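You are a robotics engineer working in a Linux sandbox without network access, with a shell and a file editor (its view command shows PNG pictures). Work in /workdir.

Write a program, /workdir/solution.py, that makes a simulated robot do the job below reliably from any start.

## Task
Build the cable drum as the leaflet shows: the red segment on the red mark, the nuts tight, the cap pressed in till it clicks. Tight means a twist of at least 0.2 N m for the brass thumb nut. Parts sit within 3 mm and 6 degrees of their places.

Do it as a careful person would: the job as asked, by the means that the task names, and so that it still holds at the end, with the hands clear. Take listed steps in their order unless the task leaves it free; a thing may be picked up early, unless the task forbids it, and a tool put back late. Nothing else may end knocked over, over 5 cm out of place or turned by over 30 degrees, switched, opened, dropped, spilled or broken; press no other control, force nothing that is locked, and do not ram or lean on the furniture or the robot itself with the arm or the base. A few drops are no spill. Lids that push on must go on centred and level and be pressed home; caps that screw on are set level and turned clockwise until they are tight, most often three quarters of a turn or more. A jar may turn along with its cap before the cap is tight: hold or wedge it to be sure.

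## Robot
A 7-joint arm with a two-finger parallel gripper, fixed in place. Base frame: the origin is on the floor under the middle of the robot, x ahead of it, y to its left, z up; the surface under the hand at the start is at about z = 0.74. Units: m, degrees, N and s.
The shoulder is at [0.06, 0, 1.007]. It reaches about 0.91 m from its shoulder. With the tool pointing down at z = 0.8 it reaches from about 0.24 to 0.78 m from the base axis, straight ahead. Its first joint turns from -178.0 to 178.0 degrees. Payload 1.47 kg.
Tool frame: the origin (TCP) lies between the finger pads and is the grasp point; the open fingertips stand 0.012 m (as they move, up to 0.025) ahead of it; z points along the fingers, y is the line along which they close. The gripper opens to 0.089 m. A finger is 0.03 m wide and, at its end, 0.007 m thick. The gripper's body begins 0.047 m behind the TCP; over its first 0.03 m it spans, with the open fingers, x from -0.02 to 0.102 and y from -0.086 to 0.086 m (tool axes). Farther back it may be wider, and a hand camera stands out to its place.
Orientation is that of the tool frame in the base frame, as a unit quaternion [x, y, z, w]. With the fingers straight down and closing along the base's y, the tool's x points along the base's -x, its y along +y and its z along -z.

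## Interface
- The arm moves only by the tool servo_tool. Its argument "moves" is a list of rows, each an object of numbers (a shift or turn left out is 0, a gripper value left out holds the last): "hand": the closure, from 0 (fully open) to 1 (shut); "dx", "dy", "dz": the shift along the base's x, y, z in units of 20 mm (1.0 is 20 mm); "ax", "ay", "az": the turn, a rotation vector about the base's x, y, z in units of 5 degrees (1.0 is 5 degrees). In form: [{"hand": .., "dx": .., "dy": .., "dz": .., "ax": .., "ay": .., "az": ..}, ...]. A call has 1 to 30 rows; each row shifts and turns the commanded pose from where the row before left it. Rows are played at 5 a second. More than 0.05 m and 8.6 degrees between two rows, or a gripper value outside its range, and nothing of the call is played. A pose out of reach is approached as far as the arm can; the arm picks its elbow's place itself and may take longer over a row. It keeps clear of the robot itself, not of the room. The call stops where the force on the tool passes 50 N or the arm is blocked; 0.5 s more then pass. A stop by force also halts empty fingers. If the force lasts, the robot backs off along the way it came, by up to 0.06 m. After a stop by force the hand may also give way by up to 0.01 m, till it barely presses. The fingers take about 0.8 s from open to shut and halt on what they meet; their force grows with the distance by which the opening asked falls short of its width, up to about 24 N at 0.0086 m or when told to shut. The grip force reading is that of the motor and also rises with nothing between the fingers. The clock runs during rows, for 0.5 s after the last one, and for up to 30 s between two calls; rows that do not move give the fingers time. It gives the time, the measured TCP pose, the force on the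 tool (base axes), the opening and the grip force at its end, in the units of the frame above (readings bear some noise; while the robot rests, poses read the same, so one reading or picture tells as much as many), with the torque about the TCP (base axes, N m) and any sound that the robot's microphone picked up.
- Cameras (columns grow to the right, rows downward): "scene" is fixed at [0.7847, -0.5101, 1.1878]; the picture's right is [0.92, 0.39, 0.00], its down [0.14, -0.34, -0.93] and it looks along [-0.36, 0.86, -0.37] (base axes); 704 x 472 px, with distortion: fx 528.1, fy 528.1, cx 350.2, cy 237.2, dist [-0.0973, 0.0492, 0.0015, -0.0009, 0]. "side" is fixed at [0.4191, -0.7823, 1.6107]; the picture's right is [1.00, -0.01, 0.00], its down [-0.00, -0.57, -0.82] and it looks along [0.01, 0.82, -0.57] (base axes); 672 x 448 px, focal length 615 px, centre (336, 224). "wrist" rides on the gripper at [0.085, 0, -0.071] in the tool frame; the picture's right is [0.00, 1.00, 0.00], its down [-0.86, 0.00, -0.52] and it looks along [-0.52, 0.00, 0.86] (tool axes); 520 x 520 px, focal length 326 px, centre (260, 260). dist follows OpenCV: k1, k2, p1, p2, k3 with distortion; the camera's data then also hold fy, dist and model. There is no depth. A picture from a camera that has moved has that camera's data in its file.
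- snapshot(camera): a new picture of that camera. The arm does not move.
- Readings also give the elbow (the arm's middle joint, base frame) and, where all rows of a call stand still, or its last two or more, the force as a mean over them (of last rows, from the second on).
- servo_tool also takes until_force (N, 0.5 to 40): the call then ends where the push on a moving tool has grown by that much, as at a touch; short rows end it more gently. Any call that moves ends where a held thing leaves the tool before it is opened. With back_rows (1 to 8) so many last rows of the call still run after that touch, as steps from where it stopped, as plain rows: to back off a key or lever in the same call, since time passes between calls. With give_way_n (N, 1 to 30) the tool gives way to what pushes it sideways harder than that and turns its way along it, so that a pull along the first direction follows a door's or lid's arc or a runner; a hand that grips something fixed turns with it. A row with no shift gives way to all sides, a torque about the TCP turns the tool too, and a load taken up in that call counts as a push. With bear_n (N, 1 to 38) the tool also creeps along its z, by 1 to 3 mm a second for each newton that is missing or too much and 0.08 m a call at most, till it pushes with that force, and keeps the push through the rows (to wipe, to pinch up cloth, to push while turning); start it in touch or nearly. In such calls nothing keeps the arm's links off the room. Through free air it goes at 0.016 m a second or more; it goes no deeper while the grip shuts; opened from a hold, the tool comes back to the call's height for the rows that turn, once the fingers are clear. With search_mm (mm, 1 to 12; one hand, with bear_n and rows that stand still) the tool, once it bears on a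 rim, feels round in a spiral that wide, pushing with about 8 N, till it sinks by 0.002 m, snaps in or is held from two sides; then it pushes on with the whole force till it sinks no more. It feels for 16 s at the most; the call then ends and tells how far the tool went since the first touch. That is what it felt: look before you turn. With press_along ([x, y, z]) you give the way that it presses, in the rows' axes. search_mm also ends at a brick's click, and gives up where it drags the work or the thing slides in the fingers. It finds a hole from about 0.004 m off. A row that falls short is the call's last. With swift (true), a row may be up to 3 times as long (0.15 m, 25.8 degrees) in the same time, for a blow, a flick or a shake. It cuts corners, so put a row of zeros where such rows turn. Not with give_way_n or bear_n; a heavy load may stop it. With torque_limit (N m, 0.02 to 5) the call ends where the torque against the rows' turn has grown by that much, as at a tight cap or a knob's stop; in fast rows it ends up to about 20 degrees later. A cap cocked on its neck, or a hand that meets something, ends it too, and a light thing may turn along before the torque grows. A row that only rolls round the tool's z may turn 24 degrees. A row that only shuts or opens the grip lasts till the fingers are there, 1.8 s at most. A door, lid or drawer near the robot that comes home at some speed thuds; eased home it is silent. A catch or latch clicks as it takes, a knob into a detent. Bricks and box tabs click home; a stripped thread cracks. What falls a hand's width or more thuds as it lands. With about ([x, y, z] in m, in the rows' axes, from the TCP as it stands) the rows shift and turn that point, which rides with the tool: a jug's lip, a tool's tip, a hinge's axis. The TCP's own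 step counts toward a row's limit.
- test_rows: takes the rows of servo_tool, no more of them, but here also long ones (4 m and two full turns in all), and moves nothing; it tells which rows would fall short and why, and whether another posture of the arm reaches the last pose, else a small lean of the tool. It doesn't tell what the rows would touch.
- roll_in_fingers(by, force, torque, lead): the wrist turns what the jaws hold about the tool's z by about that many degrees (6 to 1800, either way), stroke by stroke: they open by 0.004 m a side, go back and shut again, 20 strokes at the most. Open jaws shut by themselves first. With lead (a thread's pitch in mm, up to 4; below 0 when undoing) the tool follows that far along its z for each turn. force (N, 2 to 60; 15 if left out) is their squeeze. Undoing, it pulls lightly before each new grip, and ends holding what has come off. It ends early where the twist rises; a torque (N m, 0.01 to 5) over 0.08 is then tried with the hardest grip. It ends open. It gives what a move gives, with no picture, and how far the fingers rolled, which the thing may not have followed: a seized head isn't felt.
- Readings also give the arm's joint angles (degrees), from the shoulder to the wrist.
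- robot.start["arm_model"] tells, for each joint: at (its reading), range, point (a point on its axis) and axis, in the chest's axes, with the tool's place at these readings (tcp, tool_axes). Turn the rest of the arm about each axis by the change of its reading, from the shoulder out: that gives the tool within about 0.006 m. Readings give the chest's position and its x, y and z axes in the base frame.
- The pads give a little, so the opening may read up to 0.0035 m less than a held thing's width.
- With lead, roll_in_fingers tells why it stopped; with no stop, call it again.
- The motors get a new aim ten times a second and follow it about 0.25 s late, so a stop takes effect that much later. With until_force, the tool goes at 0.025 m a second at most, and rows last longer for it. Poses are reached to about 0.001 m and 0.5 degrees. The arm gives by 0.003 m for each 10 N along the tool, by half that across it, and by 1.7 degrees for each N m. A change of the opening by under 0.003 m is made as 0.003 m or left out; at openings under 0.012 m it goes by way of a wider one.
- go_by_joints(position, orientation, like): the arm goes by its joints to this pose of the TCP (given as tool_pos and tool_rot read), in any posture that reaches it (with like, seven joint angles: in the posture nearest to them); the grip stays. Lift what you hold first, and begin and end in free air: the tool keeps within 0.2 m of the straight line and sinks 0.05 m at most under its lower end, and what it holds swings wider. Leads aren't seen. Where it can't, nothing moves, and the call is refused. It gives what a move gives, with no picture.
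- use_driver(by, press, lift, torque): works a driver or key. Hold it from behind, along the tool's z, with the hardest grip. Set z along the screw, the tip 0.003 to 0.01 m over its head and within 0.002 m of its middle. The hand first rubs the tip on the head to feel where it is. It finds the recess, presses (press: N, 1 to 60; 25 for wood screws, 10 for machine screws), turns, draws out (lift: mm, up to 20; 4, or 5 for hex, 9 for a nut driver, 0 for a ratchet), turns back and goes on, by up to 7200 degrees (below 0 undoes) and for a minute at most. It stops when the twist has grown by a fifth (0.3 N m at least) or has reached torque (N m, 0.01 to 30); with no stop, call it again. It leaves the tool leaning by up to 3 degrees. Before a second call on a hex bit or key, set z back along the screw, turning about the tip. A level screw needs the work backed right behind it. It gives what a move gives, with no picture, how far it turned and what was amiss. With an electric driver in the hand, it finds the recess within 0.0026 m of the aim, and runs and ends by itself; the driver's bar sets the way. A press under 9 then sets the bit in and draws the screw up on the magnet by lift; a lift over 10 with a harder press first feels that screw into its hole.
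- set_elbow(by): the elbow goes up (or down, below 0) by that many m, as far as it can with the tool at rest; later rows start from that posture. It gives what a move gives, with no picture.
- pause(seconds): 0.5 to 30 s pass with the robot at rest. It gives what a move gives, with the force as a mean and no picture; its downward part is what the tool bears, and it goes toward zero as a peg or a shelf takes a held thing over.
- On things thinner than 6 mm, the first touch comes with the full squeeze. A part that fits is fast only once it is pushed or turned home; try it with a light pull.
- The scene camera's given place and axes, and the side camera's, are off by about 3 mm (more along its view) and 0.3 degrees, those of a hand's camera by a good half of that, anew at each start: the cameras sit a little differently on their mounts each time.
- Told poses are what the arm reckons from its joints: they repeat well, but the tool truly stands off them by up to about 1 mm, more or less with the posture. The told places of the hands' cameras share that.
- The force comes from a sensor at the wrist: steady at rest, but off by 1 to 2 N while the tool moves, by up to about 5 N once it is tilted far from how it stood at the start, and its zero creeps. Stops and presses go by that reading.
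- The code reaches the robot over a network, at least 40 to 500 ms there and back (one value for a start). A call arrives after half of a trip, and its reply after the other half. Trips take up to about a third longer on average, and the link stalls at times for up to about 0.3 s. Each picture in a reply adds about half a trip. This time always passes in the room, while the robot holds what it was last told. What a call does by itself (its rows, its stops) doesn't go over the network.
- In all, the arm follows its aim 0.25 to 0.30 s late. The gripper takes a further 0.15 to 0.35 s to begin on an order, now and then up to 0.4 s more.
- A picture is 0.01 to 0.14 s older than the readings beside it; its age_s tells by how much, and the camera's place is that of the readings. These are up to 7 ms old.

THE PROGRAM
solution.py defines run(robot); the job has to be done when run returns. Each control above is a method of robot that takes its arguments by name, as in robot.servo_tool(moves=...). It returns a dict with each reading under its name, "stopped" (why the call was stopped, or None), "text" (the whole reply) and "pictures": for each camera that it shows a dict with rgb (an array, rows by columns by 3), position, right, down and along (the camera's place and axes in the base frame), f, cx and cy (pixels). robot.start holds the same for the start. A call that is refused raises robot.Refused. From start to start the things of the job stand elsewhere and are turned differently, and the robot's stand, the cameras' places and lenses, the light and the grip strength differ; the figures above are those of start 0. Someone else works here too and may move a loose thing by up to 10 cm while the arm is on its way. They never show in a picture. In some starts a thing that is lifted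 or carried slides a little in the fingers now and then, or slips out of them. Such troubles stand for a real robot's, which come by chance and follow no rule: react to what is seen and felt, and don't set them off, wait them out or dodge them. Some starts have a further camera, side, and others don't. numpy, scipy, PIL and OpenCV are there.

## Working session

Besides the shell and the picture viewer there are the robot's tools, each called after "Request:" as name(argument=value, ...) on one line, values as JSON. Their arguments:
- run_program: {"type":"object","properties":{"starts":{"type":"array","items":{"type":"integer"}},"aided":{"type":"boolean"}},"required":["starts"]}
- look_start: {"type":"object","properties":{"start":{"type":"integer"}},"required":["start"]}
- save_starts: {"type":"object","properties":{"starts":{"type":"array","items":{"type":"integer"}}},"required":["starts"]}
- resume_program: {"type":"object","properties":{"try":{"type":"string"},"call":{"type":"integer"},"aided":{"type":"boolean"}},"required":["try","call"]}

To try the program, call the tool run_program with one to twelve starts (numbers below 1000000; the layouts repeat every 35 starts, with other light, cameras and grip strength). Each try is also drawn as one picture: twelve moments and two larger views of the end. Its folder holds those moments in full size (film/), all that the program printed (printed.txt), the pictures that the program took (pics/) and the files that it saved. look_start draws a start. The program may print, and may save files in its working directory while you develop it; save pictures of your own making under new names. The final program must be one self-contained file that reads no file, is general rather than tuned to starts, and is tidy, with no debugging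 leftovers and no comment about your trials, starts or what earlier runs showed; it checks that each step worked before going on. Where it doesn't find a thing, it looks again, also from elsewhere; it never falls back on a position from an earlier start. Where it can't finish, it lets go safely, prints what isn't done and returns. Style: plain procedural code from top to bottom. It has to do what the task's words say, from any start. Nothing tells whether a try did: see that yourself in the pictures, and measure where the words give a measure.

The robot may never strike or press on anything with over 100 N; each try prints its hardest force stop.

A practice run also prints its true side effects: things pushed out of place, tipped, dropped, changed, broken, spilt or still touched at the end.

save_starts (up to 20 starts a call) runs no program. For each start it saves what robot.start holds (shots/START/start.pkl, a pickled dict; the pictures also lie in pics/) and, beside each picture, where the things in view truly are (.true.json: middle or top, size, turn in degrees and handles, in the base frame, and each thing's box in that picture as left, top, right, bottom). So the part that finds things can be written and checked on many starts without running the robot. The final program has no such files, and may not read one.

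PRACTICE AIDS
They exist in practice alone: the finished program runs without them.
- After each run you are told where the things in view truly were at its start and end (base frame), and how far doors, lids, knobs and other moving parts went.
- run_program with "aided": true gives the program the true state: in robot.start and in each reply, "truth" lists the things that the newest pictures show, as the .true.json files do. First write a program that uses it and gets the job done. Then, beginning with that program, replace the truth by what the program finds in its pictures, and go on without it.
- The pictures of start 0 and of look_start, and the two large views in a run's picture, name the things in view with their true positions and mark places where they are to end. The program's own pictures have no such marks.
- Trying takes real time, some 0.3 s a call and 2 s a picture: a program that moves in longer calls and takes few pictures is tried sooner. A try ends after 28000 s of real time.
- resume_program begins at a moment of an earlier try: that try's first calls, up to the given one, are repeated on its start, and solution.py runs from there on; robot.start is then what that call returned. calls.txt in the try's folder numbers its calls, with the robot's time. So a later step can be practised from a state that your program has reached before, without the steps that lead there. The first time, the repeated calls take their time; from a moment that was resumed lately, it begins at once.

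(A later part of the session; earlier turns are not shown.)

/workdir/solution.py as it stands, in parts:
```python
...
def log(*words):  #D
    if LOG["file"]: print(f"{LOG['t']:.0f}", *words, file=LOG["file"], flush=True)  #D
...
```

```bash
cd /workdir && grep -v "seed\|touch" runs/045_start388/log.txt | cut -c1-170 | head -30; cat src/10_geometry.py src/45_kit_search.py; sed -n 1,130p src/40_seeing.py
```

```text
507  inspect white [1, 2, 3] 0.25 [149.7 117.2 12.0] tilt 92 yaw -180 moved [26.9 -21.5 -12.3] TRUTH [-113.5 3.6 38.7] tilt 0 vs 92
579       call 29 go_by_joints  F [1.5, 1.7, -1.1] {}
592   found white 0.61 [-178.3 80.6 20.3] tilt 90 yaw 89 
621  inspect white [15, 16, 17, 18] 0.63 [-178.3 80.2 18.6] tilt 90 yaw 89 moved [-0.3 -0.3 -1.6] 
621  plan None
621  aside plan (5.74, 'w24 t15 c2.0 g16', '[-192.0 -35.0 21.7] tilt 40 yaw 85')
629  last look 19 0.67 [0.0 -0.1 0.2 | 0.0 -0.0 0.0] 
634  gripped 0.0241 [-0.4 -0.0 0.8 | 0.0 0.1 -0.3] [1.5, 0.7, -0.2]
636  lifted [-178.2 80.1 18.8] tilt 90 yaw 89 to [-177.6 80.3 54.7] tilt 90 yaw 89
639   grip 20 0.57 [-0.1 -0.1 -0.1 | 0.1 0.1 -0.2] 
656  inspect white [21, 22] 0.8 [-204.8 -34.8 12.2] tilt 0 yaw 86 moved [-8.4 8.7 -10.9] 
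656  plan (0.0, 'w24 t0 c0.0 g16', '[-71.2 -41.1 67.0] tilt 180 yaw 120')
663  last look 23 0.77 [-0.1 0.0 0.6 | -0.0 -0.0 0.1] 
668  gripped 0.0241 [-0.2 0.2 -0.5 | 0.1 -0.1 -0.4] [0.9, 0.2, 0.4]
670  lifted [-204.9 -34.9 12.7] tilt 0 yaw 86 to [-204.9 -34.8 48.1] tilt 0 yaw 86
673   grip 24 0.67 [-0.1 0.1 -0.3 | -0.0 -0.0 -0.3] 
677   lowered [0.0 -0.3 -0.2 | -0.0 0.1 -0.1] [0.1, 1.8, 2.8]
680   seated [25] 0.76 [-0.1 -0.2 0.0 | 0.0 0.0 0.5] 
# ---------------------------------------------------------------- poses and solids

def turn(vector):
    """Rotation matrix of a rotation vector in radians."""
    return cv2.Rodrigues(np.asarray(vector, float))[0]


def turn_vector(rotation):
    return Rotation.from_matrix(rotation).as_rotvec()


def about(axis, degrees):
    return turn(np.asarray(axis, float) * np.radians(degrees))


def pose(position=(0, 0, 0), rotation=None):
    result = np.eye(4)
    result[:3, 3] = position
    if rotation is not None:
        result[:3, :3] = rotation
    return result


def inverse(frame):
    return pose(-frame[:3, :3].T @ frame[:3, 3], frame[:3, :3].T)


def apply(frame, points):
    return np.asarray(points) @ frame[:3, :3].T + frame[:3, 3]


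def shifted(frame, shift):
    return pose(frame[:3, 3] + shift, frame[:3, :3])


def nudged(frame, step):
    """The frame shifted by step[:3] and turned about its own origin by step[3:], both in the parent's axes."""
    return pose(frame[:3, 3] + step[:3], turn(step[3:6]) @ frame[:3, :3])


def difference(goal, frame):
    """The step that nudges frame onto goal."""
    return np.r_[goal[:3, 3] - frame[:3, 3], turn_vector(goal[:3, :3] @ frame[:3, :3].T)]


def unit(vector):
    return np.asarray(vector, float) / max(norm(vector), 1e-12)


def angle_between(first, second):
    return np.degrees(np.arccos(np.clip(unit(first) @ unit(second), -1, 1)))


def swing(source, target):
    """The shortest rotation that takes one direction to another."""
    axis = np.cross(source, target)
    if norm(axis) < 1e-9:
        axis = np.cross(source, X if abs(source[0]) < 0.9 else Y)
    return about(unit(axis), angle_between(source, target))


def leanings(rings):
    """Rotations that lean the z axis by each (tilt, count) toward that many bearings."""
    return [about(Z, 360 * k / count) @ about(X, tilt) for tilt, count in rings for k in range(count)]


def bearing_of(frame):
    """The compass direction of a frame's x axis, in degrees."""
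    return np.degrees(np.arctan2(frame[1, 0], frame[0, 0]))


def polar(radius, degrees, z=0.0):
    return np.array([radius * np.cos(np.radians(degrees)), radius * np.sin(np.radians(degrees)), z])


def disc(radius, low, high, at=(0, 0)):
    return "disc", (radius,), (high - low) / 2, pose((at[0], at[1], (low + high) / 2))


def box(xs, ys, zs, frame=np.eye(4)):
    low, high = np.sort([xs, ys, zs]).T
    half = (high - low) / 2
    return "box", tuple(half[:2]), half[2], frame @ pose((low + high) / 2)


def arc(inner, outer, half_angle, half_height, at):
    """A ring sector that is symmetric about its y axis."""
    return "arc", (outer, inner, np.radians(half_angle)), half_height, pose(at)


def placed(solids, frame):
    return [(shape, size, height, frame @ own) for shape, size, height, own in solids]


def flat_distance(shape, size, x, y):
    """Signed distance to the cross-section of a solid."""
    if shape == "box":
        dx, dy = abs(x) - size[0], abs(y) - size[1]
        return np.hypot(np.maximum(dx, 0), np.maximum(dy, 0)) + np.minimum(np.maximum(dx, dy), 0)
    radius = np.hypot(x, y)
    if shape == "disc":
        return radius - size[0]
    beyond_end = abs(x) * np.cos(size[2]) - y * np.sin(size[2])
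    return np.maximum(np.maximum(radius - size[0], size[1] - radius), beyond_end)


def distance(solid, points):
    """Signed distance from points to a solid."""
    shape, size, height, frame = solid
    local = (points - frame[:3, 3]) @ frame[:3, :3]
    flat, tall = flat_distance(shape, size, local[..., 0], local[..., 1]), abs(local[..., 2]) - height
    return np.hypot(np.maximum(flat, 0), np.maximum(tall, 0)) + np.minimum(np.maximum(flat, tall), 0)


def hidden(points, eye, solids, grow):
    """Which of the points the solids, grown by a margin, hide from the eye."""
    result = np.zeros(len(points), bool)
    if not len(points):
        return result
    centre = points.mean(0)
    spread, sight = norm(points - centre, axis=1).max(), eye - centre
    for shape, size, height, frame in solids:
        offset = frame[:3, 3] - centre
        aside = offset - sight * min(max(offset @ sight / (sight @ sight), 0), 1)
        if (aside @ aside) ** 0.5 > spread + sum(size[:2]) + height + grow:
            continue
        start = (points - frame[:3, 3]) @ frame[:3, :3]
        ray = (eye - frame[:3, 3]) @ frame[:3, :3] - start + 1e-12
        enter, leave = np.zeros(len(points)), np.ones(len(points))
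        for axis, half in enumerate((*size, height)) if shape == "box" else [(2, height)]:
            first, second = (-half - grow - start[:, axis]) / ray[:, axis], (half + grow - start[:, axis]) / ray[:, axis]
            enter, leave = np.maximum(enter, np.minimum(first, second)), np.minimum(leave, np.maximum(first, second))
        if shape != "box":
            square = ray[:, 0] ** 2 + ray[:, 1] ** 2
            middle = -(start[:, 0] * ray[:, 0] + start[:, 1] * ray[:, 1]) / square
            reach = middle ** 2 - (start[:, 0] ** 2 + start[:, 1] ** 2 - (size[0] + grow) ** 2) / square
            reach = np.sqrt(np.maximum(reach, 0))
            enter, leave = np.maximum(enter, middle - reach), np.minimum(leave, middle + reach)
        hit = leave > enter
        if shape == "arc" and hit.any():
            along = enter[hit, None] + (leave - enter)[hit, None] * np.linspace(0, 1, 14) ** 2
            x, y = start[hit, :1] + along * ray[hit, :1], start[hit, 1:2] + along * ray[hit, 1:2]
            hit[hit] = (flat_distance(shape, size, x, y) < grow).any(1)
        result |= hit
    return result


# ---------------------------------------------------------------- edges of models

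def rim(radius, z, at=(0, 0), span=(0, 360), step=0.002):
    """Samples of a circular edge: one row of point and tangent each."""
    count = max(12, int(radius * np.radians(span[1] - span[0]) / step))
    angles = np.radians(span[0] + (span[1] - span[0]) * (np.arange(count) + 0.5) / count)
    cos, sin, one = np.cos(angles), np.sin(angles), np.ones(count)
    return np.c_[at[0] + radius * cos, at[1] + radius * sin, z * one, -sin, cos, 0 * one]


def line(*corners, step=0.002):
    """Samples of the straight edges that join the corners."""
    rows = []
    for start, end in zip(np.array(corners[:-1], float), np.array(corners[1:], float)):
        count = max(2, int(norm(end - start) / step))
        points = start + (end - start) * ((np.arange(count) + 0.5) / count)[:, None]
        rows.append(np.c_[points, np.tile(unit(end - start), (count, 1))])
    return np.vstack(rows)


def wall(radius, low, high, at=(0, 0), step=0.002):
    """Samples of a cylinder's axis with its radius; the two outlines follow from the eye's place."""
    heights = line((*at[:2], low), (*at[:2], high), step=step)[:, :3]
    return np.c_[heights, np.full(len(heights), radius)]


def model(solids, edges, walls=(), pieces=()):
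    """A shape: its solids, its sharp edges, its round walls, and corner points of its coloured convex pieces."""
    return {"solids": solids, "edges": np.vstack(edges), "walls": np.vstack([np.zeros((0, 4)), *walls]), "pieces": pieces}


def outline(shape, frame, eye):
    """Points and tangents, in the model's own axes, of the edges that face the eye."""
    eye = apply(inverse(frame), eye)
    centres, radii = shape["walls"][:, :3], shape["walls"][:, 3:]
    toward = (eye - centres) * [1, 1, 0]
    away = norm(toward, axis=1, keepdims=True) + 1e-9
    cos = np.minimum(radii / away, 1)
    across = np.cross(toward, Z) / away * np.sqrt(1 - cos ** 2) * radii
    centres = centres + toward / away * cos * radii
    sides = np.vstack([centres + across, centres - across])[np.tile(cos[:, 0] < 0.6, 2)]
    edges = np.vstack([shape["edges"], np.c_[sides, np.tile(Z, (len(sides), 1))]])
    edges = edges[~hidden(edges[:, :3], eye, shape["solids"], -0.0001)]
    return edges[:, :3], edges[:, 3:]


# ---------------------------------------------------------------- finding the dark discs

BOARD_CORNERS = [(-0.38, -0.165, 0), (0.38, -0.165, 0), (0.38, 0.105, 0), (-0.38, 0.105, 0), (-0.38, -0.165, 0)]
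LAYOUT = model([disc(0.1, 0, HUB_TOP), disc(0.1, 0, 0.013, CHEEK_REST[:2, 3])],
               [rim(0.1, HUB_TOP, step=0.008), rim(0.1, 0.013, CHEEK_REST[:2, 3], step=0.008), line(*BOARD_CORNERS, step=0.015)])


def coarse_maps(view, blur):
    """A view with its blurred edge grain and a map of what is dark grey."""
    brightness = view["image"].mean(2) / view["image"].mean()
    dark = np.exp(-brightness ** 4 - (view["chroma"] ** 2).sum(2) / 0.05)
    return view, cv2.GaussianBlur(view["grain"], (0, 0), blur) * blur, dark


def disc_scores(maps, places, rotation, edges, faces):
    """For each place, how well the views show the edges, and dark grey at the points of the faces."""
    scores = np.zeros(len(places))
    for (view, grain, dark), first in itertools.product(maps, range(0, len(places), 20000)):
        some = places[first:first + 20000, None]
        agreement = edge_agreement(view, grain, some + edges[:, :3] @ rotation.T, edges[:, 3:] @ rotation.T).mean(1)
        scores[first:first + 20000] += agreement + 0.5 * sample(dark, project(view, some + faces @ rotation.T)).mean(1)
    return scores


def guess_kit(views):
    """The pose at which the board with its two dark discs best suits the views."""
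    maps, face = [coarse_maps(view, 2) for view in views], rim(0.07, HUB_TOP, step=0.03)[:, :3]
    grid = np.mgrid[0:0.9:0.008, -0.8:0.8:0.008, 0:1][..., 0].transpose(1, 2, 0) + Z * (TABLE_HEIGHT - TABLE_TOP)
    scores = disc_scores(maps, grid.reshape(-1, 3), np.eye(3), rim(0.1, HUB_TOP, step=0.015), face).reshape(grid.shape[:2])
    peaks = scores == ndimage.maximum_filter(scores, 9)
    places = grid[peaks][np.argsort(-scores[peaks])[:8]]
    places = (places[:, None] + np.mgrid[-1:2, -1:2, 0:1].reshape(3, -1).T * 0.006).reshape(-1, 3)
    faces = np.vstack([face, face + CHEEK_REST[:3, 3] - Z * HUB_TOP])
    table = np.array([disc_scores(maps, places, about(Z, yaw), LAYOUT["edges"], faces) for yaw in range(0, 360, 2)])
    yaw, place = np.unravel_index(table.argmax(), table.shape)
    return fit(views, LAYOUT, pose(places[place], about(Z, 2 * yaw)), [], (6, 4, 3), (0.01, 0.01, 0.001, 1e-4, 1e-4, 0.1))


def find_leaflet(job, views):
    """Where along the back of the board the leaflet stands."""
    middle, edges = job["kit"] @ LEAFLET_PLACE, LEAFLET["edges"]
    frames = np.array([middle @ pose(shift) for shift in np.mgrid[-0.12:0.12:0.003, -0.005:0.016:0.005, 0:1].reshape(3, -1).T])
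    points, tangents = frames[:, None, :3, 3] + edges[:, :3] @ middle[:3, :3].T, edges[:, 3:] @ middle[:3, :3].T
    scores = sum(edge_agreement(view, coarse_maps(view, 1.5)[1], points, tangents).mean(1) for view in views)
    return fit(views, LEAFLET, frames[scores.argmax()], [], (4, 3, 2), (0.003, 0.002, 0.0001, 1e-4, 1e-4, 0.01))


def fit_cheek(job, views, guess, blockers):
    """Fits the cheek from a rough pose, turned to where its red ring shows; gives (quality, pose)."""
    frame = fit(views, MODELS["cheek"], guess, blockers, (14, 10, 7, 5, 3), (0.01, 0.01, 0.005, 0.1, 0.1, 0.001))
    spins = np.array([frame @ pose(rotation=about(Z, spin)) for spin in range(0, 360, 2)])
    rings = np.array([apply(spin, rim(0.011, 0, ANCHOR)[:, :3]) for spin in spins])
    redness = sum(sample(tint(job, view, "red") * (1 - view["glare"]), project(view, rings)).mean(1) for view in views)
    frame = fit(views, MODELS["cheek"], spins[redness.argmax()], blockers, (6, 4, 3, 2, 2), (0.003, 0.003, 0.003, 0.1, 0.1, 0.1))
    return edge_quality(views, MODELS["cheek"], frame, blockers), frame


def search_cheek(job, views, guess, blockers):
    """Looks for the cheek at a guessed pose, and then all around it, level or leaning; gives (quality, pose)."""
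    fits = [fit_cheek(job, views, guess, blockers)]
    if fits[0][0] < 0.65:
        places = np.mgrid[-0.128:0.13:0.008, -0.128:0.13:0.008, 0:0.1:0.01].reshape(3, -1).T + [*guess[:2, 3], job["kit"][2, 3]]
        places = places[distance(placed([disc(0.1, -0.02, RIM_TOP)], job["kit"])[0], places) > 0]
        edges, face = np.vstack([rim(0.1, 0, step=0.02), rim(0.0228, 0.015, step=0.012)]), rim(0.07, 0, step=0.04)[:, :3]
        maps, trials = [coarse_maps(view, 3) for view in views], []
        for rotation in leanings(((0, 1), (8, 6), (16, 12), (24, 16), (33, 20))):
            scores = disc_scores(maps, places, rotation, edges, face)
            trials += [(scores[index], pose(places[index], rotation)) for index in np.argsort(-scores)[:2]]
        fits += [fit_cheek(job, views, frame, blockers) for _, frame in sorted(trials, key=lambda trial: -trial[0])[:12]]
    return max(fits, key=lambda entry: entry[0])


# ---------------------------------------------------------------- pictures

def camera_pose(picture):
    axes = Rotation.from_matrix(np.c_[picture["right"], picture["down"], picture["along"]]).as_matrix()
    return pose(picture["position"], axes)


def stress_colour(levels):
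    """Scales up colour against brightness, so that outlines count for more than shadows and highlights."""
    return 3 * levels - 2 * levels.mean(-1, keepdims=True)


def make_view(job, picture):
    """A picture made ready for measuring: its camera, the hand in it, and maps of its edges and colours."""
    image, centre = picture["rgb"].astype(np.float32), np.array([picture["cx"], picture["cy"]]) - 0.5
    if picture.get("dist") is not None:
        matrix = np.array([[picture["f"], 0, centre[0]], [0, picture.get("fy", picture["f"]), centre[1]], [0, 0, 1]])
        square = matrix.copy()
        square[1, 1] = picture["f"]
        image = cv2.undistort(image, matrix, np.array(picture["dist"], float), None, square)
    levels = stress_colour(np.log(cv2.GaussianBlur(image, (0, 0), 0.9) + 20))
    dx, dy = (cv2.Sobel(levels, cv2.CV_32F, *order, scale=0.125) for order in ((1, 0), (0, 1)))
    power = (dx * dx + dy * dy).mean(2)
    grain = np.dstack([(dx * dx - dy * dy).mean(2), 2 * (dx * dy).mean(2)]) / (power + 0.04 ** 2)[..., None]
    smooth = cv2.GaussianBlur(image, (0, 0), 1)
    tool = tool_pose(job)
    return {"image": image, "grain": grain, "glare": np.clip((smooth.max(2) - 235) / 15, 0, 1), "tints": {},
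            "chroma": np.log(smooth[..., ::2] + 4) - np.log(smooth[..., 1:2] + 4), "focal": picture["f"], "centre": centre,
            "told": camera_pose(picture), "camera": camera_pose(picture) @ job["mount"],
            "tool": tool, "hand": placed(finger_solids(job["reading"]["opening"]) + HAND_BODY[:1], tool)}


def take_view(job):
    reply = job["robot"].snapshot(camera="wrist"); view = make_view(job, reply["pictures"]["wrist"]); keep_view(job, reply, view); return view  #D
    return make_view(job, job["robot"].snapshot(camera="wrist")["pictures"]["wrist"])


def project(view, points):
    """The pixels at which a view shows points."""
    local = (points - view["camera"][:3, 3]) @ view["camera"][:3, :3]
    return local[..., :2] / np.maximum(local[..., 2:], 1e-3) * view["focal"] + view["centre"]


def sample(image, pixels):
    """Values of an image at a two-dimensional array of pixels; zero outside it."""
    return cv2.remap(image, pixels.astype(np.float32), None, cv2.INTER_LINEAR)


def in_sight(view, points, blockers):
    """Which points lie in the picture with neither the hand nor any of the solids before them."""
    pixels, eye = project(view, points), view["camera"][:3, 3]
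    inside = (pixels > 4).all(1) & (pixels < np.array(view["image"].shape[1::-1]) - 5).all(1)
    inside[inside] = ~hidden(points[inside], eye, view["hand"], 0.0012) & ~hidden(points[inside], eye, blockers, -0.001)
    return inside


def silhouettes(view, point_sets):
    """A mask of the picture that covers the convex hull of each set of points."""
    mask = np.zeros(view["image"].shape[:2], np.uint8)
    for points in point_sets:
        cv2.fillConvexPoly(mask, cv2.convexHull(np.clip(project(view, points), -2000, 2000).astype(np.int32)), 1)
    return mask


def tint(job, view, kind):
    """How much each pixel has the colour of a kind of part, judged against the colour of the wood."""
    hue = HUES[kind]
    if hue not in view["tints"]:
        red, blue = np.moveaxis(view["chroma"] - job["wood"], -1, 0)
        off = (np.degrees(np.arctan2(blue, red)) - hue + 180) % 360 - 180
        match = np.clip(np.hypot(red, blue) / 0.1 - 0.6, 0, 1) * np.exp(-(off / 32) ** 4)
        if hue == HUES["white"]:
            discs = [solid for solid in obstacles(job) if solid[0] == "disc" and solid[1][0] > 0.099]
            on_disc = silhouettes(view, [skin(solid, 0.02) for solid in discs])
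            match *= np.where(on_disc, np.clip(view["image"].mean(2) / job["wood level"] * 2.5 - 1.9, 0, 1), 1)
        view["tints"][hue] = np.maximum(match, 0.7 * view["glare"]).astype(np.float32)
    return view["tints"][hue]


def measure_wood(job, views):
    """Takes the colour and the brightness of the board as the standard for this light."""
    spots, values = apply(job["kit"], np.mgrid[-0.37:0.37:0.005, -0.16:0.1:0.005, 0:1].reshape(3, -1).T), []
    for view in views:
        columns, rows = project(view, spots[in_sight(view, spots, obstacles(job))]).astype(int).T
        values.append(np.c_[view["chroma"][rows, columns], view["image"][rows, columns].mean(1)])
    *job["wood"], job["wood level"] = np.median(np.vstack(values), 0)


def edge_agreement(view, grain, points, tangents):
    """How well the picture shows edges that run along the tangents at the points."""
    pixels = project(view, points)
    x, y = np.moveaxis(project(view, points + tangents * 1e-4) - pixels, -1, 0)
    found = sample(grain, pixels)
    return (found[..., 0] * (y * y - x * x) - found[..., 1] * 2 * x * y) / (x * x + y * y + 1e-9)


# ---------------------------------------------------------------- fitting models to pictures

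def seen_edges(view, shape, frame, blockers):
    """Points and tangents, in the base frame, of a model's edges that a view can show."""
    points, tangents = outline(shape, frame, view["camera"][:3, 3])
    points, tangents = apply(frame, points), tangents @ frame[:3, :3].T
    keep = in_sight(view, points, blockers)
    return points[keep], tangents[keep]


def match_edges(view, shape, frame, blockers, reach):
    """For each edge sample in sight: its miss in pixels, a weight, the point, and the miss's gradient in space."""
    points, tangents = seen_edges(view, shape, frame, blockers)
    if not len(points):
        return np.zeros(0), np.zeros(0), points, points
    pixels = project(view, points)
    along = project(view, points + tangents * 1e-4) - pixels
    along /= norm(along, axis=1, keepdims=True) + 1e-12
    normals, steps = along[:, ::-1] * [1, -1], np.arange(-reach - 1.5, reach + 1.6, 0.5)
    across = steps[:, None] * normals[:, None]
    profile = sum(sample(view["image"], (pixels + side * along)[:, None] + across) for side in (-1, 0, 1)) / 3
    slope = profile[:, 4:] + profile[:, 3:-1] - profile[:, 1:-3] - profile[:, :-4]
    slope = np.sqrt((stress_colour(slope / (profile.mean(1, keepdims=True) + 30)) ** 2).mean(2))
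    middle, steps, rows = slope[:, 1:-1], steps[3:-3], np.arange(len(points))
    peaks = middle * ((middle >= slope[:, :-2]) & (middle > slope[:, 2:]))
    best = (np.minimum(peaks, 0.5 + 0.1 * peaks) * np.exp(-0.5 * (steps / reach) ** 2)).argmax(1)
    before, top, after = (slope[rows, best + k] for k in range(3))
    misses = steps[best] + np.clip(0.25 * (before - after) / np.minimum(before - 2 * top + after, -1e-6), -0.5, 0.5)
    gradients = np.stack([((project(view, points + axis * 1e-5) - pixels) * normals).sum(1) for axis in (X, Y, Z)], 1) / 1e-5
    return misses, np.clip(peaks[rows, best] / 0.3 - 0.15, 0, 1), points, gradients
```

```bash
cd /workdir && cat dev/final.sh; dev/final.sh; python3 dev/unused.py 2>&1 | tail -5; awk 'length>130' solution.py | head; grep -c "#D\|truth\|log(\"" solution.py; cp -r src src_046; cp solution.py final_046.py.txt; ls runs | grep -E "610856|491453|361316|535041|672612|520791|415732|344823|285975|207209|802710|913577"
```

```text
#!/bin/bash
# final.sh: builds solution.py without the debugging lines
cd /workdir; cat $(ls src/*.py | grep -v 01_debug) | grep -v '#D$' > solution.py; python3 -m py_compile solution.py
python3 dev/unused.py solution.py
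unused top []
UNDEFINED in line {'step'}
UNDEFINED in round_model {'bore'}
2030 lines; longest [128, 128, 129, 129, 130] over 140: 0 over 120: 65
no docstring: ['turn_vector', 'about', 'pose', 'inverse', 'apply', 'shifted', 'unit', 'angle_between', 'polar', 'disc', 'box', 'placed', 'tool_pose', 'set_hand', 'posture_has_drifted', 'has_dropped', 'camera_pose', 'take_view', 'forget', 'all_missing', 'the_cheek']
Traceback (most recent call last):
  File "/workdir/dev/unused.py", line 2, in <module>
    src=open(sys.argv[1]).read(); tree=ast.parse(src)
             ~~~~~~~~^^^
IndexError: list index out of range
0
```

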